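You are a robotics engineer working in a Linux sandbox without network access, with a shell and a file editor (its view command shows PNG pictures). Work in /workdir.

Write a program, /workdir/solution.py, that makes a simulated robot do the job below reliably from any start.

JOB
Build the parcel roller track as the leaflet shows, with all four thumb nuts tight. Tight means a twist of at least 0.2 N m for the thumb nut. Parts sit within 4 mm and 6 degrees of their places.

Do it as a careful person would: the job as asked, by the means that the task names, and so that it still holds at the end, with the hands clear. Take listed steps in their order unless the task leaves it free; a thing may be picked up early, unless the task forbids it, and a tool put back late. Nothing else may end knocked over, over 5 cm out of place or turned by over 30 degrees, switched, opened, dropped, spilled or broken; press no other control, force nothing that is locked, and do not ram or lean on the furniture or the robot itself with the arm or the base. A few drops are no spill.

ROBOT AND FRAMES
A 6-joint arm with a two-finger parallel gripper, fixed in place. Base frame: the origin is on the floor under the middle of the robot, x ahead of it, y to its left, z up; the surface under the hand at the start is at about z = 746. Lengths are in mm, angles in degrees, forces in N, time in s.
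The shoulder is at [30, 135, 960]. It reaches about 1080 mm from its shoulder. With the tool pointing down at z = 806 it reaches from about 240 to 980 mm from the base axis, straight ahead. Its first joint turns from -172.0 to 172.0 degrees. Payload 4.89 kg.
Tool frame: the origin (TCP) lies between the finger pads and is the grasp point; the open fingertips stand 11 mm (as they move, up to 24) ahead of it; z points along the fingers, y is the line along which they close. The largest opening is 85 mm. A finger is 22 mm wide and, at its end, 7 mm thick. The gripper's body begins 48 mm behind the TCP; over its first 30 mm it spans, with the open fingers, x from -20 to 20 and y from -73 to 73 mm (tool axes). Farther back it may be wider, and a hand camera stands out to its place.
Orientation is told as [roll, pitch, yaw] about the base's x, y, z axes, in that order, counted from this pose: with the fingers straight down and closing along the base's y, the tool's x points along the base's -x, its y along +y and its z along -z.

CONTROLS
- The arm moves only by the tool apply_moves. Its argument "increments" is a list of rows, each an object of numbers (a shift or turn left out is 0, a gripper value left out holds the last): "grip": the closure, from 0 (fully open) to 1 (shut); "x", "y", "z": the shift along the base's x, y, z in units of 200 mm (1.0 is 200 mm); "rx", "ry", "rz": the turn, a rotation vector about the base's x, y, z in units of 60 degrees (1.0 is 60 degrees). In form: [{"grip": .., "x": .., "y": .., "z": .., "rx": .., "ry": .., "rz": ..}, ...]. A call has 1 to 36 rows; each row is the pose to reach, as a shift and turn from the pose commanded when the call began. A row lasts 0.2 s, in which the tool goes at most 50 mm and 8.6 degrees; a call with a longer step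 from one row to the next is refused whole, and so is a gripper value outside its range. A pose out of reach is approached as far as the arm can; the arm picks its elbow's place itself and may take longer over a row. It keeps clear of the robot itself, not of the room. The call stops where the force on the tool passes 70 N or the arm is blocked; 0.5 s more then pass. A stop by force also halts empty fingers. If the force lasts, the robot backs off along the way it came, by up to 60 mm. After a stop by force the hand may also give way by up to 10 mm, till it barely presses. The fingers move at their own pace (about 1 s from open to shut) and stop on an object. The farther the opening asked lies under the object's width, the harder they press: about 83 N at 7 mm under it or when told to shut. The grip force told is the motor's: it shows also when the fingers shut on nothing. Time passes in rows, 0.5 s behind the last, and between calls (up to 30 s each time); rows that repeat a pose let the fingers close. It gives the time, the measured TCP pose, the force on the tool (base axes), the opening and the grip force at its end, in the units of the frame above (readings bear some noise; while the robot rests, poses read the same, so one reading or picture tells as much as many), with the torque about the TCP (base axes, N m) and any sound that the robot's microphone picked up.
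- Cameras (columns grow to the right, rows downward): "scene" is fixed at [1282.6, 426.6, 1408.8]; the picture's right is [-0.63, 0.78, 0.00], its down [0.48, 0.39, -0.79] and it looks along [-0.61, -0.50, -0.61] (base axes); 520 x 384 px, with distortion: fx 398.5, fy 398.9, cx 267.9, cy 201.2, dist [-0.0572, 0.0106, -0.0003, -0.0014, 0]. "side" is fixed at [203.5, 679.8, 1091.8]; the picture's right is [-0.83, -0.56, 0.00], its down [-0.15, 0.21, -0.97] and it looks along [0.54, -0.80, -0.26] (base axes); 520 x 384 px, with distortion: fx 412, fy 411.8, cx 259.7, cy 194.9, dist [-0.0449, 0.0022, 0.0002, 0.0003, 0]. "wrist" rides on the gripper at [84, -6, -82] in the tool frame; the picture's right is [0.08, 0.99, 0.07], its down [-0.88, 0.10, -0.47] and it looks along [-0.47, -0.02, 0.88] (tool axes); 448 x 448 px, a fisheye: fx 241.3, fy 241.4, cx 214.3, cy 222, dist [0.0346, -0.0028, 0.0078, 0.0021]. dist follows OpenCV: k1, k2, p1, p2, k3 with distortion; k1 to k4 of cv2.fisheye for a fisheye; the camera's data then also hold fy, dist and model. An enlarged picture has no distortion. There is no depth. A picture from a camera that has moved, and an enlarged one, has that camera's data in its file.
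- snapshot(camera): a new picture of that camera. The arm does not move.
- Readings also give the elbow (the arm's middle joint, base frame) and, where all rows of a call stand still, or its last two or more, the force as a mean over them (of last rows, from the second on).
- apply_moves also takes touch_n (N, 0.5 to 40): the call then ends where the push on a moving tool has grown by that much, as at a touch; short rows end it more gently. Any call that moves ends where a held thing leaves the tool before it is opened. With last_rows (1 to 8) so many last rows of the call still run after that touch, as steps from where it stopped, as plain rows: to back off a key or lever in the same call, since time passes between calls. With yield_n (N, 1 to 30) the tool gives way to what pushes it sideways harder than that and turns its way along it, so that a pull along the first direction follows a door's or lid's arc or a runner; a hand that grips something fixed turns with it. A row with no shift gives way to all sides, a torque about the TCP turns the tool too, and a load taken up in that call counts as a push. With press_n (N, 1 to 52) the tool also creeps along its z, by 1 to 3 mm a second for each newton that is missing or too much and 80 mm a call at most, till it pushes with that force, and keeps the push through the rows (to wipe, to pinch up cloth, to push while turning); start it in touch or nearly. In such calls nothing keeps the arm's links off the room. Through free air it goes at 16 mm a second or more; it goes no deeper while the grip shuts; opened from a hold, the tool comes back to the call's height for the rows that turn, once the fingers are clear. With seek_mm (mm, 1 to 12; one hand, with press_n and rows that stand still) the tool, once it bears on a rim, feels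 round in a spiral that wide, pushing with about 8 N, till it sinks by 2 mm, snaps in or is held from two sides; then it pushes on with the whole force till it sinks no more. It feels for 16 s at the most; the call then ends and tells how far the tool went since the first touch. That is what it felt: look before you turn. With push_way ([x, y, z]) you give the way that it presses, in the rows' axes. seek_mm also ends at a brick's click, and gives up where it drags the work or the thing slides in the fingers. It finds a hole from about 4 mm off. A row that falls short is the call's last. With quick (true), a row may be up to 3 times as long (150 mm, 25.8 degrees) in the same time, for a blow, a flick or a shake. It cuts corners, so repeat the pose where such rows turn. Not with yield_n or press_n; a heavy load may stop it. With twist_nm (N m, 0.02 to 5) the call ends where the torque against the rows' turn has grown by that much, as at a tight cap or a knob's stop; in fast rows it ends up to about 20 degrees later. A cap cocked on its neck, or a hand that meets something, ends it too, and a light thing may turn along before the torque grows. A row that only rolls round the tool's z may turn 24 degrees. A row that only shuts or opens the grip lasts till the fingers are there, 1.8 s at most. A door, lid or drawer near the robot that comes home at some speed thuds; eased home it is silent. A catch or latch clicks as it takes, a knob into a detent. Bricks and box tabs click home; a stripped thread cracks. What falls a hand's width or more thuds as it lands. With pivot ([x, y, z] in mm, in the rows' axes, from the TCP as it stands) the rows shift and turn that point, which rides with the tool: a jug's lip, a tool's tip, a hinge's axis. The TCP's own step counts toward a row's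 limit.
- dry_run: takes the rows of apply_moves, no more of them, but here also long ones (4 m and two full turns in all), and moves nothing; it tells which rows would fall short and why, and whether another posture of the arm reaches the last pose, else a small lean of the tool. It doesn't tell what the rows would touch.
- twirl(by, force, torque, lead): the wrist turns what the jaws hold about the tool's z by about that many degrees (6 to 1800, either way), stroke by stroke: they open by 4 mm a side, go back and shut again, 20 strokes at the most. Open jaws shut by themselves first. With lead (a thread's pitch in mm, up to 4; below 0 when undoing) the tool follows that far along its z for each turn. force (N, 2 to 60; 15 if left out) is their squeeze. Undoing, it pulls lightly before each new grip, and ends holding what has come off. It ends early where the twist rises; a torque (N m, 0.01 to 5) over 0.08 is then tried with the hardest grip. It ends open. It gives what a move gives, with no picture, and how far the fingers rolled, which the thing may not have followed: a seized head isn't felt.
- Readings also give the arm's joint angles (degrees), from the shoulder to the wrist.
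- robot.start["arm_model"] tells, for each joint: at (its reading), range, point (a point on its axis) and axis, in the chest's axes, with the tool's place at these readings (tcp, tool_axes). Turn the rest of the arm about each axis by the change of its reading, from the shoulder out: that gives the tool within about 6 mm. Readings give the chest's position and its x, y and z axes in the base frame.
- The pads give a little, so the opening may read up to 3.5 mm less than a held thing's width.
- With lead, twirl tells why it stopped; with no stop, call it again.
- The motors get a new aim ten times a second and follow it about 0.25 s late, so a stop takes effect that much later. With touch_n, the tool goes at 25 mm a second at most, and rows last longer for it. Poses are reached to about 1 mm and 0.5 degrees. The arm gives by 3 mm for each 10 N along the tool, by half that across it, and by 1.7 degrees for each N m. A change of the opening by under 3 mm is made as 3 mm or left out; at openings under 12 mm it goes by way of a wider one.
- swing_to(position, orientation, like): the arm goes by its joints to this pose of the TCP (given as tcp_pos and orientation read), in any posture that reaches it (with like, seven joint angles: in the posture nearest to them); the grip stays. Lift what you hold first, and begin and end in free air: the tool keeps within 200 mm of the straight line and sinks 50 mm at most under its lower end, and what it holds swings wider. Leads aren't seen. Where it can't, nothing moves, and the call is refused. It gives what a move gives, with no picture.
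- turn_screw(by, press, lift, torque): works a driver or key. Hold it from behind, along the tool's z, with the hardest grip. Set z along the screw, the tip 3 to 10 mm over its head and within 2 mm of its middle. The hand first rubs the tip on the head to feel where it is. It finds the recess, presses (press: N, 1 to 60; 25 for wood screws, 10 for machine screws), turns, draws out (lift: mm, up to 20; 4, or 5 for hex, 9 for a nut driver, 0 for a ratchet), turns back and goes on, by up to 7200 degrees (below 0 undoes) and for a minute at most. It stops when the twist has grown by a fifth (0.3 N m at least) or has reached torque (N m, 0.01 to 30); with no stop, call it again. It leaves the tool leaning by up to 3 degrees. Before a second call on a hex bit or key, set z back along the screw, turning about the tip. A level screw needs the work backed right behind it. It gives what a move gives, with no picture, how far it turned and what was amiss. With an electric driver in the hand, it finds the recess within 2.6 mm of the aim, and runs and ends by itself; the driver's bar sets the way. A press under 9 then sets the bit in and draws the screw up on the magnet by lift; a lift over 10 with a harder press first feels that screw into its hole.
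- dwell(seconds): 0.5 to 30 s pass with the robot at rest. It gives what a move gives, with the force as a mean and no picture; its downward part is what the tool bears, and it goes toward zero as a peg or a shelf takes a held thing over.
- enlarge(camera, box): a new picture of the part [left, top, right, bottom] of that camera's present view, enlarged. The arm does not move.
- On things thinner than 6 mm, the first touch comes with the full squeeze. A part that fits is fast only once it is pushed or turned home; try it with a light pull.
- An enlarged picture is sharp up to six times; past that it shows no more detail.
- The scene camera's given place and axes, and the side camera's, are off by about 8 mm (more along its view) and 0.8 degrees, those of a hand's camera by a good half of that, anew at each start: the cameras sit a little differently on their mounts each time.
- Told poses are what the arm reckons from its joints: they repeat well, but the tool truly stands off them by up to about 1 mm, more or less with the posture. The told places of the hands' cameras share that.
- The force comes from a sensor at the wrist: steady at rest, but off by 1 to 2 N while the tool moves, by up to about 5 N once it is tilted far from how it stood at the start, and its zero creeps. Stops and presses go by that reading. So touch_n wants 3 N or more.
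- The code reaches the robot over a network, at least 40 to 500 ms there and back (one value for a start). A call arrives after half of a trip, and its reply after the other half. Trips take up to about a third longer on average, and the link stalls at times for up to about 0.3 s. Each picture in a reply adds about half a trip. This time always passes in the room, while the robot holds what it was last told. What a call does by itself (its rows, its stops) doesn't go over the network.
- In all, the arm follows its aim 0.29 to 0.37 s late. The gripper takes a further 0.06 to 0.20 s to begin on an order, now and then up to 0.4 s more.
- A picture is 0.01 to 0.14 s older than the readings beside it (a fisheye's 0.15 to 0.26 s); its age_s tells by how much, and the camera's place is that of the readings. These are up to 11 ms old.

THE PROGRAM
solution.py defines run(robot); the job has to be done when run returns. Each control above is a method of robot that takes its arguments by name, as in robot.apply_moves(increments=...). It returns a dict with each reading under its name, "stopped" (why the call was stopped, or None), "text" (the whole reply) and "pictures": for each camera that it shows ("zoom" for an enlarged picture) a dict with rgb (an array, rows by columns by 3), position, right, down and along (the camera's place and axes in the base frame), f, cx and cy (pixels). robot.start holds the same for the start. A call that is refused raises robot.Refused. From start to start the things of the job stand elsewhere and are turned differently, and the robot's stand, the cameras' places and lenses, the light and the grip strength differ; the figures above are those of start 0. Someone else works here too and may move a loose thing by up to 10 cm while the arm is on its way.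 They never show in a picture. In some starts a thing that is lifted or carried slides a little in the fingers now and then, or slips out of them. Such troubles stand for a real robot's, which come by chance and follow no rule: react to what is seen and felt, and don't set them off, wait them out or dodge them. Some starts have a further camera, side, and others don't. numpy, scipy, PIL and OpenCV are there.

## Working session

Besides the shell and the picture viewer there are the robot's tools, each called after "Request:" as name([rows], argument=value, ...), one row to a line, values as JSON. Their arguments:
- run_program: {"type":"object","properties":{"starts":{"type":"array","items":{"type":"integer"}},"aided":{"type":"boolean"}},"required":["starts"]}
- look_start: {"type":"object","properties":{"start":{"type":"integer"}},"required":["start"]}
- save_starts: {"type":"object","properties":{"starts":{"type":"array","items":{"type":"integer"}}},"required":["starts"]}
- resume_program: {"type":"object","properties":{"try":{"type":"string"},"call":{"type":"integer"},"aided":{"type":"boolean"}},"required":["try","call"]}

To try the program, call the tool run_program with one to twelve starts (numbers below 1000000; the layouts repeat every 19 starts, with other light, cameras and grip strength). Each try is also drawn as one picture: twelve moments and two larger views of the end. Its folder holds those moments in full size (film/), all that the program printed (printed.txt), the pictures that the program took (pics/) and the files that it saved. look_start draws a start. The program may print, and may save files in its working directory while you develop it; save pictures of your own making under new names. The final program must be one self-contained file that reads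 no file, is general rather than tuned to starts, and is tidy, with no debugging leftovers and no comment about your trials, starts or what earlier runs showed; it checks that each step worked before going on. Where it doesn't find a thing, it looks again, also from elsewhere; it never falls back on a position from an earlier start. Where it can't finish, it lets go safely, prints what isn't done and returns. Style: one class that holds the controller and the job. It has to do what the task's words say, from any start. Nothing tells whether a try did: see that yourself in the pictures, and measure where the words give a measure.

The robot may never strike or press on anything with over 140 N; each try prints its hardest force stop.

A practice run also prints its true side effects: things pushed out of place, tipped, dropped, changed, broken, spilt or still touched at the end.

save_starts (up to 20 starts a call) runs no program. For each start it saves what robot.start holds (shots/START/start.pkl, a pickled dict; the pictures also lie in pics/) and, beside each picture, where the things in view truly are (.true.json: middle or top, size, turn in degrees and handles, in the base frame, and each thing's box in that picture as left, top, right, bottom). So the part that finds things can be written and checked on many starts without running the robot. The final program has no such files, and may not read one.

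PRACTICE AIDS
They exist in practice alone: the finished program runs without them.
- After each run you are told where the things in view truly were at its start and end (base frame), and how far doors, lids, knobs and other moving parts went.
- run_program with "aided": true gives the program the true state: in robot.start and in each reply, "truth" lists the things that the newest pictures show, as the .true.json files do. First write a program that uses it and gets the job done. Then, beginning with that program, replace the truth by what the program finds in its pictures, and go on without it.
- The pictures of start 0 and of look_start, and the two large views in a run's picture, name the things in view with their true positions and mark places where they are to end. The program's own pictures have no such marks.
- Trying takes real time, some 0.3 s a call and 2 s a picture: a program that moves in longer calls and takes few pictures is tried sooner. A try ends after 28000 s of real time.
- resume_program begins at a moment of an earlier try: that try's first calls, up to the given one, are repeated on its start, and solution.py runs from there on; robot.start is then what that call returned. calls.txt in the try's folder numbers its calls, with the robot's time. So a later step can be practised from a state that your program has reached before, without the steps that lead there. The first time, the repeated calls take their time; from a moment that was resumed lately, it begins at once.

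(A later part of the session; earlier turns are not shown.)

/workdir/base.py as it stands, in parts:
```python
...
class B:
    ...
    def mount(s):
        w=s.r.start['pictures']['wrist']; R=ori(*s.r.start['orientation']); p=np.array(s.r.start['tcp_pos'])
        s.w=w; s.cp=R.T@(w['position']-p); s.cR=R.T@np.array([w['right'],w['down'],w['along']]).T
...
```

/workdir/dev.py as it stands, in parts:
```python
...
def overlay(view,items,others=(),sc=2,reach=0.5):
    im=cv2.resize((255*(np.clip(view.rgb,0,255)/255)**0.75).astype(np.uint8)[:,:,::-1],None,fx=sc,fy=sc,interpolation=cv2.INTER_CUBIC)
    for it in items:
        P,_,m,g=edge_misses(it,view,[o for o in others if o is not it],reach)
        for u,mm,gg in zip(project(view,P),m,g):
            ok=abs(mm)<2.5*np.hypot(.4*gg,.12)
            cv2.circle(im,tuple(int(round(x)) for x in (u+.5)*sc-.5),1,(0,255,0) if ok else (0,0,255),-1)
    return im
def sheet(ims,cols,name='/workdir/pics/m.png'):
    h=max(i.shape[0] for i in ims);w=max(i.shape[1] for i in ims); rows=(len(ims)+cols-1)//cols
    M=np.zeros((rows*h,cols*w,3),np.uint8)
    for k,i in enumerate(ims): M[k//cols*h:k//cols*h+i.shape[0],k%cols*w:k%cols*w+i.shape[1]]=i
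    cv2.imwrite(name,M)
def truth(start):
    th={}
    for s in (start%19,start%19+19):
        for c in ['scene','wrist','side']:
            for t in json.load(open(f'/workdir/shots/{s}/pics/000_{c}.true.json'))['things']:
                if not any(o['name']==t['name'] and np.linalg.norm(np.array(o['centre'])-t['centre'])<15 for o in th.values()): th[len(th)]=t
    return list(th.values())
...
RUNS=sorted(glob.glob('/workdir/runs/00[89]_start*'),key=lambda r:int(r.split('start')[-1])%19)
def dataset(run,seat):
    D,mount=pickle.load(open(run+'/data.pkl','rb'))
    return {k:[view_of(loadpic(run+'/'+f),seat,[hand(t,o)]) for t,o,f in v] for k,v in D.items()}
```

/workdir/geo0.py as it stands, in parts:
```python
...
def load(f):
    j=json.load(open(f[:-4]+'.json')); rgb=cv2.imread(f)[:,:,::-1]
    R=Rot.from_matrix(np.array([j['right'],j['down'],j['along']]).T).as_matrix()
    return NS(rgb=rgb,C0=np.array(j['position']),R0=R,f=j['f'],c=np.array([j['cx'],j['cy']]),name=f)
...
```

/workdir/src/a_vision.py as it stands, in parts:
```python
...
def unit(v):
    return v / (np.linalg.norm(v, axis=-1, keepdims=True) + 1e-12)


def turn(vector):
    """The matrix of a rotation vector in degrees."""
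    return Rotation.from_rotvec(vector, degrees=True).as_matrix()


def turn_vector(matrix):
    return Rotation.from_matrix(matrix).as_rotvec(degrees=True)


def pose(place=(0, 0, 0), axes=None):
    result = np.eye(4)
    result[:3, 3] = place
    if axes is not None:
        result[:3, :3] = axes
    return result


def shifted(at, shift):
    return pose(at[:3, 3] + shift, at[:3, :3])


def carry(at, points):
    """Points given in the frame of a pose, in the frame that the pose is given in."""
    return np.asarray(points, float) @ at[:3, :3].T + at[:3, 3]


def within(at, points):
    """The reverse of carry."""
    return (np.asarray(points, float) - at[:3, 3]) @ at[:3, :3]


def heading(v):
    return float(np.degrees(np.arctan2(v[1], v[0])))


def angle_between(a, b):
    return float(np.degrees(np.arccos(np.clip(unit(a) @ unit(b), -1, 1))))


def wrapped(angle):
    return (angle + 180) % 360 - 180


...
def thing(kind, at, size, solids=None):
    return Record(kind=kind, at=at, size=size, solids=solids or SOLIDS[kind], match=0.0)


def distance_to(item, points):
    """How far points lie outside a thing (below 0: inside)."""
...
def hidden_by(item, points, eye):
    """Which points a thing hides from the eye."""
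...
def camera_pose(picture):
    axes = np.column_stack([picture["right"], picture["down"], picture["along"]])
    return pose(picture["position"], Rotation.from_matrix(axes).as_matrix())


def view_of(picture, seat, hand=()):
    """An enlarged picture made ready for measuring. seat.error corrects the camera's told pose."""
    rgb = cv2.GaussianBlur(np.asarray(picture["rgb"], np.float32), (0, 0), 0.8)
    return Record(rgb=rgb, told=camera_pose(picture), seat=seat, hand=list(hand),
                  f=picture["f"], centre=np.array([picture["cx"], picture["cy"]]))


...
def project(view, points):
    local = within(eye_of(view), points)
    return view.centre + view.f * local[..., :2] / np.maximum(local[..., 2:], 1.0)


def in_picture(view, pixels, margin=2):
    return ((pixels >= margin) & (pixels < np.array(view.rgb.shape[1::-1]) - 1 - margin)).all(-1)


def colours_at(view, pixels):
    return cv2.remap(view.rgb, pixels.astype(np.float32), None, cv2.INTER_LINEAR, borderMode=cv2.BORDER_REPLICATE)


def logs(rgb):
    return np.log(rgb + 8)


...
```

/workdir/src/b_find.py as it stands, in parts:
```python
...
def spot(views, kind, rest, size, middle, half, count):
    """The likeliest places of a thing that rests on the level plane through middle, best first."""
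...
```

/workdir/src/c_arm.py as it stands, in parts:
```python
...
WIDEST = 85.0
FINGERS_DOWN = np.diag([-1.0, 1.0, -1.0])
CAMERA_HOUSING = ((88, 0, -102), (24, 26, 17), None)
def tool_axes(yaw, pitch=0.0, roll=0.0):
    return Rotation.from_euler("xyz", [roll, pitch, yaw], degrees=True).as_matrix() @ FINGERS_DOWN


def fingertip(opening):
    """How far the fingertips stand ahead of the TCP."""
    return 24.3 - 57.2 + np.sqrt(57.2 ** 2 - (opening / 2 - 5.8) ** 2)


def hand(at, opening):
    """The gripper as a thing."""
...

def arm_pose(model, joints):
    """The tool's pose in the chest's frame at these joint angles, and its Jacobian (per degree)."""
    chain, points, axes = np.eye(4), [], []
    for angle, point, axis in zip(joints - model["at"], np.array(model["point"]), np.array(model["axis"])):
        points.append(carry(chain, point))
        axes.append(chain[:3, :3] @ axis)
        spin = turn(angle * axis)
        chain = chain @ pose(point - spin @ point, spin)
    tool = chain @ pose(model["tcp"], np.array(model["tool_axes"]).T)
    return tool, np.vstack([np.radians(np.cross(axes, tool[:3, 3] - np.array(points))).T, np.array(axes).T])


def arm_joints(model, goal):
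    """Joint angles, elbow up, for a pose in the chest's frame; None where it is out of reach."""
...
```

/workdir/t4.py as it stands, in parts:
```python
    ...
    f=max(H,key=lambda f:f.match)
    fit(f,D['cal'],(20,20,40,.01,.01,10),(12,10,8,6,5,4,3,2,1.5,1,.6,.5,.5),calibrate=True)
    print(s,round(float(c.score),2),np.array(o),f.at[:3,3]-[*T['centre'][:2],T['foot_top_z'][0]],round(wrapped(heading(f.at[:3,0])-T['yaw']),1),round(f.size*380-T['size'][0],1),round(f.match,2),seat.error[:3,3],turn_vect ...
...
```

```bash
cd /workdir && sed -i 's/(12,10,8,6,5,4,3,2,1.5,1,.6,.5,.5)/(12,10,8,6,5,4,3,2,5,4,3,2,1.5,1,.6,.5,.5)/' t4.py && python t4.py | cut -c1-150 | head -6 && cat > t6.py <<'E'
from dev import *
cal=pickle.load(open('cal.pkl','rb'))
sel=[int(a) for a in sys.argv[1:]]
ims=[]
for r in RUNS:
    s=int(r.split('start')[-1])
    if sel and s%19 not in sel: continue
    T=truth(s); f,err=cal[r]; seat=Record(error=err); D=dataset(r,seat)
    for tag,kinds in (('rollers',{'steel roller':11}),('parts',{'guide rail':4,'end stop':3,'spacer':7,'thumb nut':7})):
        V=D[tag]; 
        names={'rollers':('steel roller',),'parts':('spacer','guide rail','end stop')}[tag]
        P=np.mean([np.mean([t['centre'] for t in T if t['name']==n],0) for n in names],0); P[2]=f.at[2,3]
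        for kind,n in kinds.items():
            t=time.time()
            base={'steel roller':8,'guide rail':18,'end stop':8,'spacer':6,'thumb nut':6}[kind]
            C=spot(V,kind,RESTS[kind][0],f.size,P+base*Z,260,n); t1=time.time()-t
            print(s,kind,round(t1,1))
            for c in C:
                fit(c,V+D[tag+'_wide'],(5,5,10,.01,.01,5),(3,2,1.5,1,.7))
                TT=[t for t in T if t['name'].split()[-1]==kind.split()[-1]]
                d=min([np.array(t['centre'])-c.at[:3,3] for t in TT],key=np.linalg.norm) if TT else c.at[:3,3]-[0,0,f.at[2,3]]
                print('    ',round(float(c.score),2),round(c.match,2),c.seen,d)
E
python t6.py 0 3
```

```text
0 0.84 [0.95 0.82] [ 0.65 -0.74  0.17] 0.4 0.3 0.95 [1.9  1.53 8.39] [ 0.7   0.06 -0.39] 1.3 [0.32 0.12 0.14]
1 0.83 [0.85 0.97] [-0.94 -0.01  0.42] -0.1 -0.6 0.96 [ 0.6  -1.57 -6.47] [-0.05  0.52  0.03] 1.3 [0.34 0.21 0.38]
2 0.84 [0.78 0.91] [ 1.1  -0.2  -0.11] -0.2 0.4 0.94 [ 2.06 -5.36  2.78] [0.15 0.51 0.11] 1.4 [0.2  0.21 0.33]
22 0.81 [0.71 0.84] [0.35 0.82 0.02] 0.3 -0.1 0.96 [-0.86 -3.47  2.49] [ 0.14  0.45 -0.37] 1.2 [0.13 0.17 0.21]
4 0.83 [0.72 0.88] [ 0.93 -1.06 -0.06] 0.6 -0.9 0.92 [-3.61  1.22  6.05] [-0.4   0.58  0.34] 1.3 [0.26 0.25 0.97]
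5 0.77 [0.84 0.97] [-0.41 -0.23 -0.03] 0.2 0.1 0.95 [-1.17  2.15 -8.85] [0.23 0.13 0.4 ] 1.3 [0.23 0.07 0.26]
0 steel roller 0.4
     0.86 0.73 233 [-0.73  0.95  1.12]
     0.85 0.65 250 [-1.08  0.57  0.82]
     0.83 0.83 264 [-0.48  0.03  1.3 ]
     0.83 0.7 264 [-0.95  0.64  1.13]
     0.82 0.65 263 [-0.96  0.57  1.21]
     0.81 0.69 259 [0.02 0.29 2.22]
     0.81 0.68 282 [-0.55  1.04  1.46]
     0.81 0.53 228 [-1.22  0.8   4.91]
     0.69 0.51 264 [19.62  6.41  1.25]
     0.67 0.44 266 [17.91  4.99  0.1 ]
     0.67 0.5 226 [18.3   5.67  2.48]
0 guide rail 0.1
     0.89 0.88 434 [0.62 0.47 0.91]
     0.86 0.99 449 [-0.14  1.07  0.92]
     0.59 0.58 435 [45.46 -1.29  2.79]
     0.58 0.28 452 [-38.32   8.39  -0.08]
0 end stop 0.4
     0.67 0.79 330 [-0.58  1.86  2.63]
     0.53 0.53 319 [-19.46   2.4    7.31]
     0.49 0.51 339 [16.03  5.35 11.52]
0 spacer 3.0
     0.9 0.92 202 [0.5  1.25 1.63]
     0.89 0.96 262 [0.15 0.87 0.82]
     0.88 0.93 204 [0.48 0.82 1.05]
     0.87 0.87 203 [0.38 1.44 1.61]
     0.67 0.41 189 [-237.75 -173.62    1.63]
     0.6 0.31 196 [-236.07 -240.36    1.35]
     0.49 0.36 202 [ -32.14 -243.38   -1.68]
0 thumb nut 3.2
     0.86 0.94 224 [ 757.53 -511.89   15.17]
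     0.85 0.91 177 [ 538.91 -516.32   15.45]
     0.84 0.98 186 [ 586.37 -512.75   16.51]
     0.8 0.88 216 [ 653.51 -516.17   16.72]
     0.52 0.38 177 [ 600.81 -552.08    6.76]
     0.48 0.34 227 [ 656.34 -564.04    9.4 ]
     0.46 0.56 170 [ 916.5  -300.04   15.27]
22 steel roller 0.4
     0.85 0.68 230 [-0.02 -0.59  0.22]
     0.84 0.83 242 [ 0.69 -0.26  1.04]
     0.82 0.73 230 [-0.28  0.11  0.96]
     0.8 0.6 238 [-3.65  0.46  5.24]
     0.77 0.62 242 [ 0.38 -0.78  0.82]
     0.77 0.71 231 [ 0.04 -0.8   0.  ]
     0.76 0.6 274 [ 0.45 -0.42 -0.1 ]
     0.73 0.54 236 [-0.4  -0.21 -0.06]
     0.69 0.41 239 [-17.23  -5.92   1.49]
     0.66 0.34 230 [20.96 -1.69 -4.81]
     0.65 0.48 225 [15.08 -1.04  4.75]
22 guide rail 0.2
     0.93 0.91 372 [0.03 0.15 0.56]
     0.9 0.99 431 [-0.63 -0.02  0.59]
     0.6 0.6 373 [37.95  9.    1.22]
     0.59 0.14 433 [38.28 17.07  0.76]
22 end stop 0.5
     0.83 0.67 330 [-0.25  0.36  2.39]
     0.72 0.48 315 [16.39  4.73  4.45]
     0.67 0.35 330 [-22.44  -0.59  21.37]
22 spacer 2.8
     0.91 0.95 203 [-0.33 -0.23  1.3 ]
     0.91 0.92 264 [-0.67  0.02  0.45]
     0.9 0.94 202 [-0.59 -0.19  1.16]
     0.9 0.87 233 [-0.31  0.29  0.8 ]
     0.53 0.28 203 [ -29.4  -236.52    3.87]
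     0.5 0.28 204 [  27.39 -226.47    4.13]
     0.49 0.34 203 [  26.89 -242.64   -5.28]
22 thumb nut 3.1
     0.86 0.88 252 [ 556.99 -253.74   15.94]
     0.85 0.92 178 [ 721.98 -258.38   15.72]
     0.85 0.91 267 [ 479.41 -289.89   15.17]
     0.82 0.94 223 [ 627.19 -272.59   15.84]
     0.57 0.49 179 [ 575.46 -312.13   13.13]
     0.57 0.44 237 [ 637.31 -324.86   -6.95]
     0.46 0.48 179 [ 413.87 -183.14   16.  ]
```

```bash
cd /workdir && cat > t7.py <<'E'
from dev import *
print(set(t['name'] for s in range(19) for t in truth(s)))
print([t for t in truth(9) if 'leaf' in t['name'] or 'stand' in t['name']])
ims=[]
for s in range(19):
    T=truth(s); im=np.full((330,480,3),255,np.uint8)
    tp=lambda p:(int(240-p[1]*0.3),int(340-p[0]*0.3))
    for t in T:
        A=pose(t['centre'],turn(t['yaw']*Z)); h=np.array(t['size'])/2
        P=carry(A,[[h[0]*a,h[1]*b,0] for a,b in((1,1),(1,-1),(-1,-1),(-1,1))])
        cv2.polylines(im,[np.array([tp(p) for p in P])],True,(0,0,255) if 'leaf' in t['name'] else (0,0,0),1)
    cv2.putText(im,str(s),(5,20),0,.6,(0,0,0)); ims.append(im[:290])
sheet(ims,4)
E
python t7.py
```

```text
{'track frame', 'steel roller', 'guide rail', 'brake roller', 'spacer', 'end stop'}
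[]
```

View /workdir/pics/m.png

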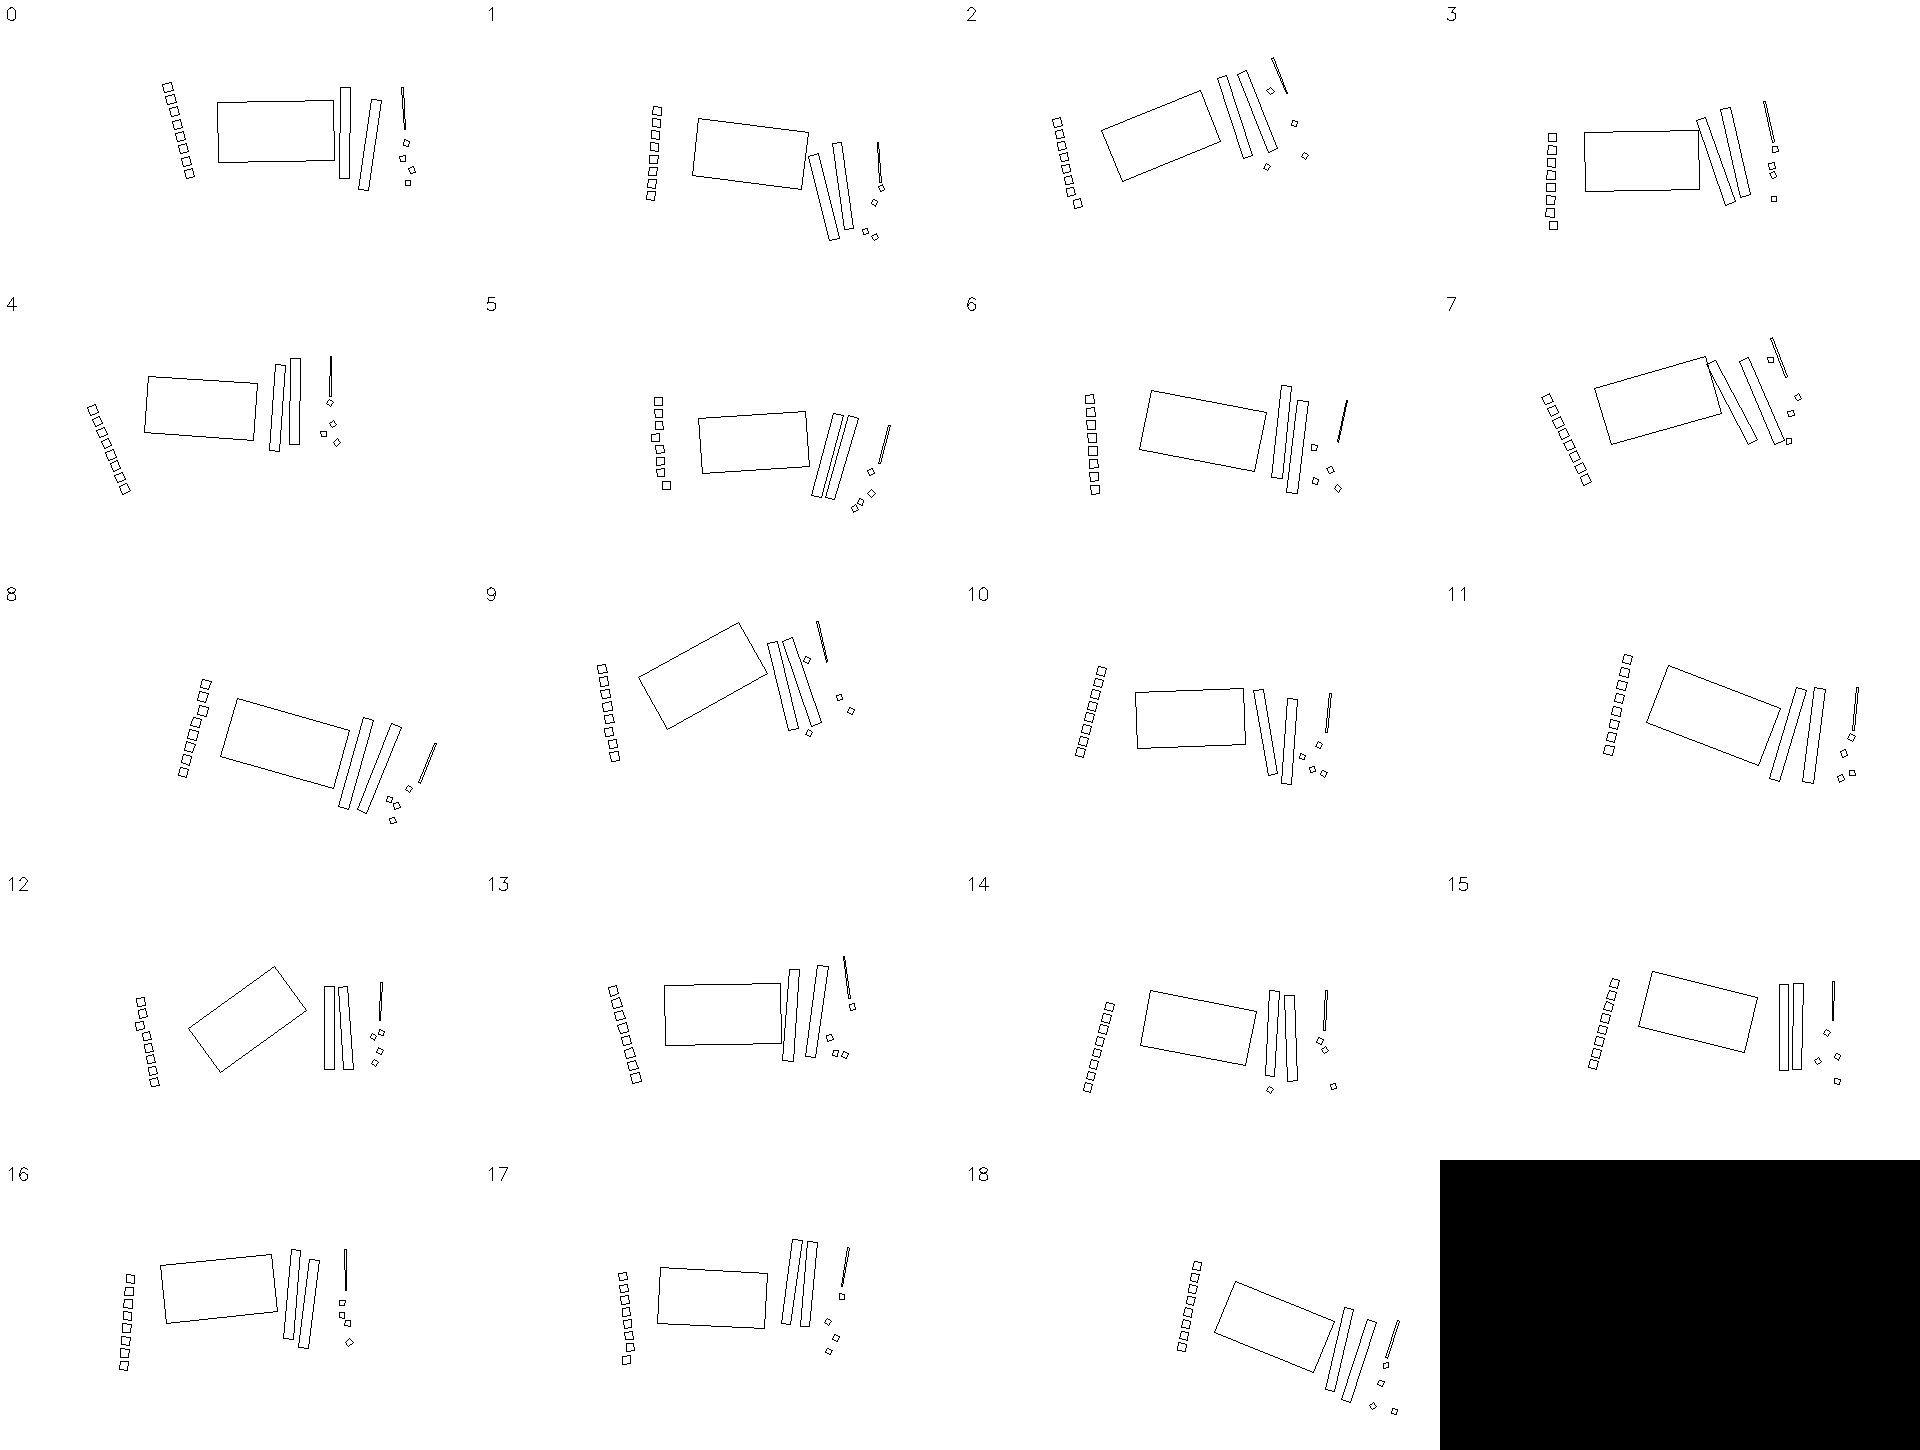

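```bash
cd /workdir && cat > t8.py <<'E'
from dev import *
import pickle
st=pickle.load(open('shots/3/start.pkl','rb'))
print(st['arm_model'])
p=st['pictures']['wrist']
tool=pose(st['tcp_pos'],tool_axes(*st['orientation'][::-1]))
h=hand(tool,85)
ims=[]
for s in (3,):
    im=cv2.resize(p['rgb'][:,:,::-1].copy(),None,fx=2,fy=2)
    cam=camera_pose(p)
    u=np.stack(np.meshgrid(np.arange(0,448,.5),np.arange(0,448,.5)),-1).reshape(-1,2)
    K=np.array([[p['f'],0,p['cx']],[0,p['fy'],p['cy']],[0,0,1]])
    n=cv2.fisheye.undistortPoints(u[None],K,np.array(p['dist']))[0]
    P=carry(cam,np.c_[n,np.ones(len(n))]*400)
    m=hidden_by(h,P,cam[:3,3]).reshape(896,896).astype(np.uint8)
    im[(cv2.dilate(m,np.ones((3,3)))-m)>0]=(0,255,0); ims.append(im)
sheet(ims,1)
E
python t8.py; ls runs | head -20; ls runs/00[1-7]*/pics | head -80
```

```text
{'at': [26.54, -12.39, 0.0, 114.16, 101.7, 89.97, 26.51], 'range': [[-170.0, 170.0], [-95.0, 112.0], [0.0, 0.0], [2.0, 164.0], [-66.0, 273.0], [-170.0, 170.0], [-175.0, 175.0]], 'point': [[60.0, 0.0, 0.0], [-1.7, 123.5, 0.0], [-1.7, 123.5, 0.0], [-24.7, -34.5, 415.1], [318.6, 137.0, 335.2], [261.8, 250.6, 335.2], [351.2, 295.3, 235.1]], 'axis': [[0.0, 0.0, 1.0], [-0.4469, 0.8946, 0.0], [0.0, 0.0, 0.0], [-0.4469, 0.8946, 0.0], [0.4469, -0.8946, 0.0], [-0.8946, -0.4469, 0.0011], [-0.0012, 0.0, -1.0]], 'slides': [False, False, False, False, False, False, False], 'tcp': [351.0, 295.3, 93.0], 'tool_axes': [[-1.0, -0.0005, 0.0012], [-0.0005, 1.0, 0.0], [-0.0012, 0.0, -1.0]]}
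002_start17
003_start18
005_start17
006_start3
007_start18
007_start9
008_start0
008_start1
008_start10
008_start11
008_start12
008_start13
008_start2
008_start4
008_start5
008_start6
008_start7
008_start8
009_start14
009_start15
runs/002_start17/pics:
000_scene.json
000_scene.png
000_side.json
000_side.png
000_wrist.json
000_wrist.png
001_zoom.json
001_zoom.png
002_zoom.json
002_zoom.png
003_zoom.json
003_zoom.png
004_zoom.json
004_zoom.png
005_zoom.json
005_zoom.png
006_zoom.json
006_zoom.png
007_zoom.json
007_zoom.png

runs/003_start18/pics:
000_scene.json
000_scene.png
000_side.json
000_side.png
000_wrist.json
000_wrist.png

runs/005_start17/pics:
000_scene.json
000_scene.png
000_side.json
000_side.png
000_wrist.json
000_wrist.png
002_zoom.json
002_zoom.png
003_zoom.json
003_zoom.png
004_zoom.json
004_zoom.png
005_wrist.json
005_wrist.png
008_zoom.json
008_zoom.png
009_zoom.json
009_zoom.png
012_zoom.json
012_zoom.png

runs/006_start3/pics:
000_scene.json
000_scene.png
000_side.json
000_side.png
000_wrist.json
000_wrist.png
002_zoom.json
002_zoom.png
003_zoom.json
003_zoom.png
004_zoom.json
004_zoom.png
005_zoom.json
005_zoom.png
006_zoom.json
006_zoom.png
009_zoom.json
009_zoom.png
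010_zoom.json
010_zoom.png
011_zoom.json
011_zoom.png
012_zoom.json
012_zoom.png
013_zoom.json
013_zoom.png
016_zoom.json
```

View /workdir/pics/m.png

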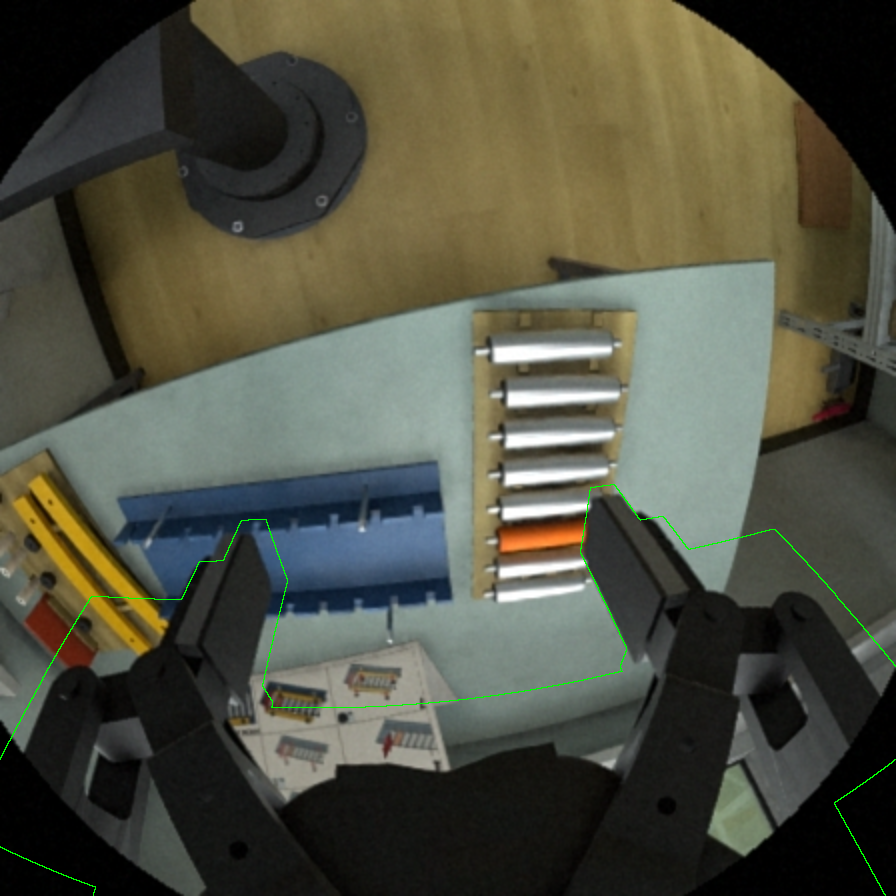

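```bash
cd /workdir && cp src/d_job.py old_d_job.py && python - <<'E'
s=open('src/c_arm.py').read()
s=s.replace('''def arm_pose(model''','''def skin(solids, step):
    """Points spread over the surface of solids."""
    points = []
    for middle, half, axis in solids:
        ticks = [np.linspace(-1, 1, int(np.clip(2 * h / step + 2, 3, 9))) for h in half]
        grid = np.array(list(product(*ticks)))
        grid = grid[np.abs(grid).max(1) == 1]
        if axis is not None:
            across = np.arange(3) != axis
            grid[:, across] /= np.maximum(np.linalg.norm(grid[:, across], axis=1, keepdims=True), 1)
        points.append(grid * half + middle)
    return np.vstack(points)


@lru_cache(maxsize=None)
def hand_skin(opening):
    return skin(hand(np.eye(4), opening).solids + [CAMERA_HOUSING], 5)


def arm_pose(model''')
open('src/c_arm.py','w').write(s)
E
cat > src/d_job.py <<'E'


# ---------------------------------------------------------------- the job

BRAKE_NOTCH = 6
# The leaflet's steps: each part's kind and the place of its middle in the frame.
ORDER = ([("steel roller", (u, 0, 34)) for k, u in enumerate(NOTCHES) if k != BRAKE_NOTCH]
         + [("brake roller", (NOTCHES[BRAKE_NOTCH], 0, 34)), ("end stop", (STOP_SLOT, 0, 49))]
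         + [("spacer", (u, v, 32)) for u, v in STUDS]
         + [("guide rail", (0, v, 61)) for v in (-80, 80)]
         + [("thumb nut", (u, v, 74)) for u, v in STUDS])

# How each part is held across its y: its width, the height of the point that the fingers aim at, how
# far the fingertips go past that, the offsets along x that will do, and how deep it goes into its place.
HOLDS = {
    "steel roller": Record(width=28, level=0, bite=8, offsets=(0, -20, 20), depth=16),
    "brake roller": Record(width=28, level=0, bite=8, offsets=(0, -20, 20), depth=16),
    "end stop": Record(width=6, level=23, bite=12, offsets=(0, -25, 25, -45, 45), depth=32),
    "spacer": Record(width=18, level=14, bite=5.5, offsets=(0,), depth=71.2),
    "guide rail": Record(width=34, level=0, bite=3.8, offsets=(0, -25, 25, -50, 50), depth=23.2),
    "thumb nut": Record(width=27.5, level=0, bite=4.5, offsets=(0,), depth=13.2),
}
GAP = 3.2  # between an opened finger and its part


class Setback(Exception):
    """A step went wrong and has to be begun again."""


def same_poses(item):
    """The poses with a level y in which a part would look as it does."""
    axes = item.at[:3, :3]
    if item.kind not in ("spacer", "thumb nut"):
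        across = unit(np.cross(Z, axes[:, 0]))
        choices = [np.column_stack([s * axes[:, 0], s * across, np.cross(axes[:, 0], across)]) for s in (1, -1)]
    elif abs(axes[2, 2]) > 0.7:
        choices = [turn((heading(axes[:, 0]) + yaw) * Z) for yaw in range(0, 360, 15)]
    else:
        across = unit(np.cross(Z, axes[:, 2]))
        choices = [np.column_stack([np.cross(s * across, t * axes[:, 2]), s * across, t * axes[:, 2]])
                   for s, t in product((1, -1), repeat=2)]
    return [pose(item.at[:3, 3], choice) for choice in choices]


def outline(item):
    return carry(item.at, skin(item.solids, 8) * item.size)


def redness(item, views):
    """How much redder than grey a roller's body looks."""
    points = carry(item.at, np.outer(np.linspace(-45, 45, 19), X) * item.size)
    colours = np.vstack([logs(colours_at(view, project(view, points)[None])[0])[in_picture(view, project(view, points))]
                         for view in views])
    return float(np.median(colours[:, 0] - colours[:, 2])) if len(colours) else 0.0


class TrackBuilder:
    def __init__(self, robot):
        self.robot = robot
        start = robot.start
        self.model = start["arm_model"]
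        self.chest = pose(start["chest position"], np.array(start["chest axes"]).T)
        self.take(start)
        self.aim = self.tool
        self.lens = start["pictures"]["wrist"]
        self.mount = np.linalg.inv(self.tool) @ camera_pose(self.lens)
        self.seat = Record(error=np.eye(4))
        self.table = 750.0
        self.size = 1.0
        self.frame = None
        self.loose = []
        self.done = []
        self.held = None

    # ------------------------------------------------------------ moving

    def take(self, reply):
        self.reply = reply
        self.tool = pose(reply["tcp_pos"], tool_axes(*reply["orientation"][::-1]))
        self.opening = reply["gripper_width"]
        return reply

    def joints_for(self, goal, bend=14):
        joints = arm_joints(self.model, np.linalg.inv(self.chest) @ goal)
        if joints is None or joints[3] < bend:
            return None
        low, high = np.array(self.model["range"]).T
        return joints if ((joints > low + 6) & (joints < high - 6))[high > low].all() else None

    def steps_between(self, start, goal, speed):
        twist = wrapped(heading(goal[:3, 1]) - heading(start[:3, 1]))
        if abs(twist) > 20 or np.linalg.norm(goal[:2, 3] - start[:2, 3]) > 100:
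            a, b = (arm_joints(self.model, np.linalg.inv(self.chest) @ end) for end in (start, goal))
            if a is not None and b is not None:
                twist += 360 * round((b[0] - b[-1] - a[0] + a[-1] - twist) / 360)
        tilt = turn_vector(turn(-twist * Z) @ goal[:3, :3] @ start[:3, :3].T)
        shift = goal[:3, 3] - start[:3, 3]
        n = int(np.ceil(max(np.linalg.norm(shift) / (0.2 * speed), (abs(twist) + np.linalg.norm(tilt)) / 8.2, 1e-6)))
        return [pose(start[:3, 3] + k * shift, turn(k * twist * Z) @ turn(k * tilt) @ start[:3, :3])
                for k in np.arange(1, n + 1) / n]

    def send(self, steps, opening=None, **options):
        for first in range(0, len(steps), 36):
            rows = []
            for step in steps[first:first + 36]:
                change = [*(step[:3, 3] - self.aim[:3, 3]) / 200, *turn_vector(step[:3, :3] @ self.aim[:3, :3].T) / 60]
                rows.append(dict(zip(("x", "y", "z", "rx", "ry", "rz"), map(float, change))))
                if opening is not None:
                    rows[-1]["grip"] = float(np.clip(1 - opening / WIDEST, 0, 1))
            self.take(self.robot.apply_moves(increments=rows, **options))
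            self.aim = step
            if self.reply["stopped"] or "press_n" in options:
                self.aim = self.tool
                return False
        return True

    def move(self, *goals, speed=240, opening=None, rest=3, **options):
        steps = [self.aim]
        for goal in goals:
            steps += self.steps_between(steps[-1], goal, speed)
        return self.send(steps[1:] + steps[-1:] * rest, opening, **options)

    def go(self, *goals, **options):
        """A move through free air."""
        if not self.move(*goals, **options):
            raise Setback(self.reply["stopped"])

    def cruising(self, at):
        """A pose raised so far that the hand and what it holds pass over the work."""
        lowest = carry(at, hand_skin(30))[:, 2].min()
        if self.held:
            lowest = min(lowest, outline(self.in_hand(at))[:, 2].min())
        return shifted(at, max(0, self.table + 108 * self.size - lowest) * Z)

    def travel(self, goal, opening=None):
        self.go(self.cruising(self.aim), self.cruising(goal), goal, opening=opening)

    def settle(self, goal, **options):
        """Goes to a pose and makes up for what the arm falls short of it."""
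        self.go(goal, **options)
        miss = goal[:3, 3] - self.tool[:3, 3]
        self.go(pose(self.aim[:3, 3] + miss, goal[:3, :3] @ self.tool[:3, :3].T @ self.aim[:3, :3]), rest=1)

    def lower(self, height, force=5, speed=25):
        """Goes down to a height of the TCP or to a touch; tells how far it ended above that height."""
        self.move(shifted(self.aim, (height - self.tool[2, 3]) * Z), speed=speed, rest=1, touch_n=force)
        return self.tool[2, 3] - height

    def grip(self, opening):
        self.send([self.aim] * 3, opening)

    # ------------------------------------------------------------ looking

    def camera(self, tool=None):
        return (self.tool if tool is None else tool) @ self.mount @ self.seat.error

    def zoom(self, point, half):
        """An enlarged view from the hand camera of what lies within about half of a point."""
        local = within(self.camera(), point)
        rim = (local[:2] + half * np.array([[-1, 0], [1, 0], [0, -1], [0, 1]])) / max(local[2], 20)
        lens = self.lens
        matrix = np.array([[lens["f"], 0, lens["cx"]], [0, lens["fy"], lens["cy"]], [0, 0, 1]])
        pixels = cv2.fisheye.distortPoints(rim[None], matrix, np.array(lens["dist"], float))[0]
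        side = np.clip(np.ptp(pixels, axis=0).max() / 2, 24, 175)
        middle = np.clip((pixels.min(0) + pixels.max(0)) / 2, side, np.array(lens["rgb"].shape[1::-1]) - 1 - side)
        box = [int(round(edge)) for edge in (*(middle - side), *(middle + side))]
        picture = self.robot.enlarge(camera="wrist", box=box)["pictures"]["zoom"]
        return view_of(picture, self.seat, [hand(self.tool, self.opening)])

    def viewpoint(self, point, distance, yaw=None, pitch=0.0, roll=0.0):
        """A reachable tool pose from which the camera sees a point clear of the fingers: from straight
        above with pitch and roll at 0, else from as near to that as the arm gets."""
        outward = unit(np.array([point[0], point[1], 0]))
        for slant, swivel in product((0, 8, 16, 24, 32, 40, -12, -24), (0, 25, -25)):
            axes = (turn(slant * np.cross(outward, Z))
                    @ tool_axes((heading(point) if yaw is None else yaw) + swivel, 8 + pitch, roll))
            goal = pose(point - axes @ (self.mount[:3, 3] + distance * turn(-8 * Y) @ Z), axes)
            if self.joints_for(goal, 24) is not None:
                return goal
        return None

    def look_from(self, point, distance, *angles, opening=None):
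        goal = self.viewpoint(point, distance, *angles)
        if goal is not None:
            self.travel(goal, opening)
        return goal is not None

    def place_of(self, step):
        kind, middle = step
        return thing(kind, self.frame.at @ pose(np.multiply(middle, self.size)), self.size)

    def around(self, item, reach=260):
        """The other things near a thing."""
        known = [*self.loose, *map(self.place_of, self.done)]
        return [self.frame] + [other for other in known
                               if other is not item and distance_to(other, item.at[:3, 3]) < reach]

    def find_frame(self):
        for bearing in (-4, 30, -35, 60, -65):
            middle = turn(bearing * Z) @ [660, 0, self.table]
            if not self.look_from(middle, 430):
                continue
            views = [self.zoom(middle, 310)]
            spots = [found for size in (0.92, 0.98, 1.04)
                     for found in spot(views, "frame", RESTS["frame"][0], size, middle, 480, 1)]
            if spots:
                best = max(spots, key=lambda found: found.score)
                both = [fit(thing("frame", best.at @ pose(axes=turn(yaw * Z)), best.size), views,
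                            (20, 20, 40, 0.01, 0.01, 10), (12, 8, 4, 2)) for yaw in (0, 180)]
                self.frame = max(both, key=lambda found: found.match)
                if self.frame.match > 0.6 and self.measure_frame():
                    return
        raise Setback("the track frame isn't found")

    def measure_frame(self):
        """Finds the frame's pose and size and the camera's true seat from views all round the frame."""
        frame, views = self.frame, []
        outward = heading(frame.at[:3, 3])
        yaw = outward + wrapped(2 * (heading(frame.at[:3, 1]) - outward)) / 2
        middle = pose(frame.at[:3, 3] + 40 * Z, turn((yaw - 90) * Z))
        for u, distance, swivel, pitch, roll in ((0, 400, 0, -22, 0), (-100, 230, 0, 15, 0), (-60, 260, -90, 0, 0),
                                                 (0, 300, 0, 0, 25), (100, 230, 0, 0, -22), (60, 260, 90, 0, 0)):
            if self.look_from(carry(middle, u * X), distance, yaw + swivel, pitch, roll):
                for side in (-1, 1):
                    point, half = ((u / 2 + 100 * side) * X, 110) if abs(u) < 80 else (1.2 * u * X + 60 * side * Y, 70)
                    views.append(self.zoom(carry(middle, point), half))
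        fit(frame, views, (20, 20, 40, 0.01, 0.01, 10), (12, 10, 8, 6, 5, 4, 3, 2, 1.5, 1, 0.6, 0.5), calibrate=True)
        self.table, self.size = frame.at[2, 3], frame.size
        return frame.match > 0.8

    def wanted(self, kind):
        """How many parts of a kind are neither built in nor known to lie somewhere."""
        return (sum(step[0] == kind and step not in self.done for step in ORDER)
                - sum(part.kind == kind for part in self.loose))

    def scan(self, middle):
        """Looks for the missing parts within about 220 mm of a point on the table."""
        if not self.look_from(middle, 360):
            return
        axes = turn(heading(middle) * Z)
        views = [self.zoom(middle + axes @ [a, b, 0], 115) for a, b in product((-110, 110), repeat=2)]
        for kind, base, least in (("guide rail", 16, 0.7), ("steel roller", 8, 0.5), ("end stop", 6, 0.6),
                                  ("spacer", 6, 0.7), ("thumb nut", 6, 0.7)):
            count = self.wanted(kind) + (self.wanted("brake roller") if kind == "steel roller" else 0)
            if count <= 0:
                continue
            known = sum(part.solids is SOLIDS[kind] for part in self.loose)
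            for rest in RESTS[kind]:
                for part in spot(views, kind, rest, self.size, middle + base * Z, 250, count + known + 2):
                    if any(distance_to(other, part.at[:3, 3]) < 4 for other in self.around(part)):
                        continue
                    fit(part, views, (5, 5, 10, 0.01, 0.01, 5), (3, 2, 1.5, 1, 0.7), self.around(part))
                    if kind == "steel roller" and redness(part, views) > 1:
                        part.kind = "brake roller"
                    if part.match > least and part.score > 0.6 and self.wanted(part.kind) > 0:
                        self.loose.append(part)

    def survey(self):
        middle = self.frame.at[:3, 3]
        for bearing, farther in ((28, 0), (-29, 110), (-33, -50), (28, 150), (28, -150), (-50, 0), (55, 0)):
            if any(self.wanted(kind) > 0 for kind in HOLDS):
                self.scan(turn(bearing * Z) @ (middle + farther * unit(middle * [1, 1, 0])))

    # ------------------------------------------------------------ taking a part

    def in_hand(self, tool=None):
        return thing(self.held.kind, (self.tool if tool is None else tool) @ self.held.at, self.size)

    def awkwardness(self, tool, opening, others):
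        """How poor a pose is for the opened hand; infinite where it is out of reach or hits something."""
        points = carry(tool, hand_skin(round(opening)))
        room = min(distance_to(other, points).min() for other in others)
        joints = self.joints_for(tool) if room > 0.3 and points[:, 2].min() > self.table + 0.5 else None
        if joints is None or self.joints_for(shifted(tool, 110 * Z)) is None:
            return np.inf
        return 2 * max(0, 5 - room) + 0.05 * max(0, 25 - room) + abs(joints[-1]) / 60 + 0.2 * max(0, 30 - joints[3])

    def plan_hold(self, part, place):
        """The best way to take a part and set it in its place: the tool's pose for taking, and the part's at the end."""
        hold = HOLDS[part.kind]
        opening = hold.width * self.size + 2 * GAP
        near_part, near_place = self.around(part, 150), self.around(place, 150)
        floor = outline(part)[:, 2].min()
        ways = sorted((abs(lean) / 4 + abs(offset) / 8, lean, offset) for offset in hold.offsets
                      for lean in (0, 10, -10, 20, -20, 35, -35, 45, -45))
        best = Record(cost=np.inf)
        for cost, lean, offset in ways:
            if cost >= best.cost:
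                break
            grasp = (pose(np.multiply([offset, 0, hold.level], self.size), turn(lean * Y) @ FINGERS_DOWN)
                     @ pose((hold.bite * self.size - fingertip(hold.width)) * Z))
            picks = []
            for at in same_poses(part):
                tool = at @ grasp
                sunk = floor + 1.2 - carry(tool, [[x, 0, fingertip(hold.width)] for x in (-11.5, 11.5)])[:, 2].min()
                if angle_between(tool[:3, 2], -Z) < 58 and sunk < 7:
                    tool = shifted(tool, max(sunk, 0) * Z)
                    picks.append((self.awkwardness(tool, opening, near_part), tool, np.linalg.inv(at) @ tool))
            pick_cost, tool, grasp = min(picks, key=lambda pick: pick[0], default=(np.inf, None, None))
            if cost + pick_cost < best.cost:
                ends = [(self.awkwardness(end @ grasp, opening, near_place), end) for end in same_poses(place)]
                end_cost, end = min(ends, key=lambda option: option[0])
                if cost + pick_cost + end_cost < best.cost:
                    best = Record(cost=cost + pick_cost + end_cost, tool=tool, grasp=grasp, opening=opening,
                                  end=np.linalg.inv(self.frame.at) @ end)
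        return best

    def fetch(self, step):
        """Takes up a part for a step; gives the pose in the frame that it is to get."""
        place = self.place_of(step)
        if not any(part.kind == place.kind for part in self.loose):
            self.survey()
        plans = [(self.plan_hold(part, place), part) for part in self.loose if part.kind == place.kind]
        plan, part = min(plans, key=lambda option: option[0].cost, default=(None, None))
        if part is None or plan.cost == np.inf:
            raise Setback(f"no {place.kind} is within reach")
        half = np.linalg.norm(outline(part) - part.at[:3, 3], axis=1).max() + 12
        views = []
        if self.look_from(part.at[:3, 3], 215, heading(-plan.tool[:3, 0]), opening=WIDEST):
            views.append(self.zoom(part.at[:3, 3], half))
            fit(part, views, (5, 5, 5, 1, 1, 5), (5, 3, 2, 1), self.around(part))
        self.go(shifted(plan.tool, 55 * Z))
        views.append(self.zoom(part.at[:3, 3], half))
        fit(part, views, (5, 5, 5, 2, 2, 5), (3, 2, 1, 0.6, 0.4), self.around(part))
        if part.match < 0.5:
            self.loose.remove(part)
            raise Setback(f"the {part.kind} has been moved")
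        plan = self.plan_hold(part, place)
        over = outline(part)[:, 2].max() + 5 - carry(plan.tool, hand_skin(30))[:, 2].min()
        self.settle(shifted(plan.tool, over * Z), opening=plan.opening, rest=5)
        if self.lower(plan.tool[2, 3]) > 2:
            raise Setback("the fingers met something")
        width = HOLDS[part.kind].width * self.size
        self.grip(width - 7)
        if not width - 4.5 < self.opening < width + 2:
            raise Setback(f"the {part.kind} isn't between the fingers")
        self.loose = [other for other in self.loose if other is not part]
        self.held = thing(part.kind, np.linalg.inv(plan.grasp), self.size)
        self.go(shifted(self.aim, 25 * Z), speed=80, rest=0)
        return plan.end

    # ------------------------------------------------------------ setting it in

    def sight_held(self):
        """Measures how the part sits in the fingers."""
        part = self.in_hand()
        half = np.linalg.norm(outline(part) - part.at[:3, 3], axis=1).max() + 5
        views = [self.zoom(part.at[:3, 3], half)]
        fit(part, views, (3, 0.3, 1.5, 0.2, 5, 0.2), (5, 3, 2, 1, 0.6, 0.4), axes=self.tool[:3, :3])
        self.held.at = np.linalg.inv(self.tool) @ part.at

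    def sight_frame(self, point):
        views = [self.zoom(point, 130)]
        others = [self.in_hand(), *map(self.place_of, self.done)]
        fit(self.frame, views, (3, 3, 0.1, 0.01, 0.01, 1), (3, 2, 1, 0.6, 0.4), others)

    def fit_in(self, step, end):
        kind = step[0]
        depth = HOLDS[kind].depth * self.size

        def seated():
            return self.frame.at @ end @ np.linalg.inv(self.held.at)

        self.travel(shifted(seated(), (depth + 28) * Z))
        self.sight_held()
        self.sight_frame(self.place_of(step).at[:3, 3])
        self.settle(shifted(seated(), (depth + 3) * Z))
        if kind == "thumb nut":
            return self.screw_on(seated())
        short = self.lower(seated()[2, 3] + depth - 6, speed=8) - 0
        if short < 1.5:
            short = self.lower(seated()[2, 3] - 1) - 1
        if short > 1.5:
            raise Setback(f"the {kind} doesn't go in")
        self.grip(HOLDS[kind].width * self.size + 2 * GAP)
        self.held = None
        self.go(shifted(self.aim, 60 * Z), speed=120)
        part = self.place_of(step)
        half = np.linalg.norm(outline(part) - part.at[:3, 3], axis=1).max() + 12
        fit(part, [self.zoom(part.at[:3, 3], half)], (3, 3, 3, 2, 2, 2), others=self.around(part))
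        self.done.append(step)

    def screw_on(self, seated):
        raise Setback("not written")
E
cat > devrun.py <<'E'
"""dev wrapper: logs calls and fits, saves the builder's state after each stage"""
import sys,os,pickle,traceback; sys.path.insert(0,'/workdir')
import dev
from dev import *
LOG=open('log.txt','a')
def log(*a): print(*a,file=LOG,flush=True)
def r(v,n=1): return np.round(np.array(v,float),n).tolist()
class Proxy:
    def __init__(s,robot,n=0): s._r=robot; s.start=robot.start; s.Refused=robot.Refused; s.n=n
    def __getattr__(s,name):
        f=getattr(s._r,name)
        def call(**k):
            try: rep=f(**k)
            except s._r.Refused as e:
                log('REFUSED',name,e); raise
            s.n+=1
            who='<'.join(fr.name for fr in traceback.extract_stack()[-2:-7:-1] if fr.name not in('send','move','wrap','run'))
            if 'tcp_pos' in rep:
                o={a:b for a,b in k.items() if a!='increments'}
                inc=k.get('increments'); 
                d=f"{len(inc)}r d{r([200*inc[-1].get(a,0) for a in 'xyz'])}" if inc else name
                log(f"#{s.n} t{rep['t']:.0f} {who} {d} {o or ''} p{r(rep['tcp_pos'])} o{r(rep['orientation'])} F{r(rep['ft_force'])} T{r(rep['wrist_torque'],2)} w{rep['gripper_width']} g{rep['grasp_force']}",rep['stopped'] or '')
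                extra={a:b for a,b in rep.items() if a not in KNOWN}
                if extra: log('   extra',extra)
                if name!='apply_moves' or 'press_n' in k: log('   text',[l for l in rep['text'].split('\n') if l.split(':')[0] not in KNOWN])
            return rep
        return call
KNOWN={'t','tcp_pos','orientation','ft_force','mean force','wrist_torque','gripper_width','grasp_force','joint angles','elbow',"joints allow a turn about the tool's z of",'chest position','chest axes','stopped','text','truth','pictures'}
_fit=dev.fit; NF=[0]
def fit(item,views,slack,*a,**k):
    before=item.at.copy(); _fit(item,views,slack,*a,**k); who=traceback.extract_stack()[-2].name
    ax=k.get('axes',np.eye(3)); NF[0]+=1
    log(f"   fit{NF[0]} {who} {item.kind} m{item.match:.2f}/{item.seen} sc{getattr(item,'score',0):.2f} at{r(item.at[:3,3])} d{r((item.at[:3,3]-before[:3,3])@ax,2)} a{r(turn_vector(item.at[:3,:3]@before[:3,:3].T)@ax)}")
    if who not in('scan','<listcomp>','candidates'):
        os.makedirs('ov',exist_ok=True)
        others=k.get('others',a[1] if len(a)>1 else ())
        cv2.imwrite(f'ov/{NF[0]:03d}.jpg',np.hstack([overlay(v,[item],others,sc=1.5) for v in views[:3]]),[1,85])
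    return item
dev.fit=fit
def save(b,name):
    rb=b.robot; b.robot=None; pickle.dump((b.__dict__,rb.n),open(f'state_{name}.pkl','wb')); b.robot=rb; log('=== saved',name,'call',rb.n)
def load(robot,path):
    d,n=pickle.load(open(path,'rb')); b=TrackBuilder.__new__(TrackBuilder); b.__dict__.update(d); b.robot=Proxy(robot,n); b.take(robot.start) if 'tcp_pos' in robot.start else None
    return b
E
cat > solution.py <<'E'
import sys; sys.path.insert(0,'/workdir')
from devrun import *
def run(robot):
    b=TrackBuilder(Proxy(robot))
    try:
        b.find_frame(); b.survey(); save(b,'survey')
        for k,step in enumerate(ORDER):
            log('STEP',k,step)
            end=b.fetch(step); b.end=end; save(b,f'{k}a')
            b.fit_in(step,end); save(b,f'{k}b')
    except Exception as e:
        log(traceback.format_exc()); print('ended:',repr(e)); save(b,'end')
E
python -c "import dev"
```

```text
(no output)
```

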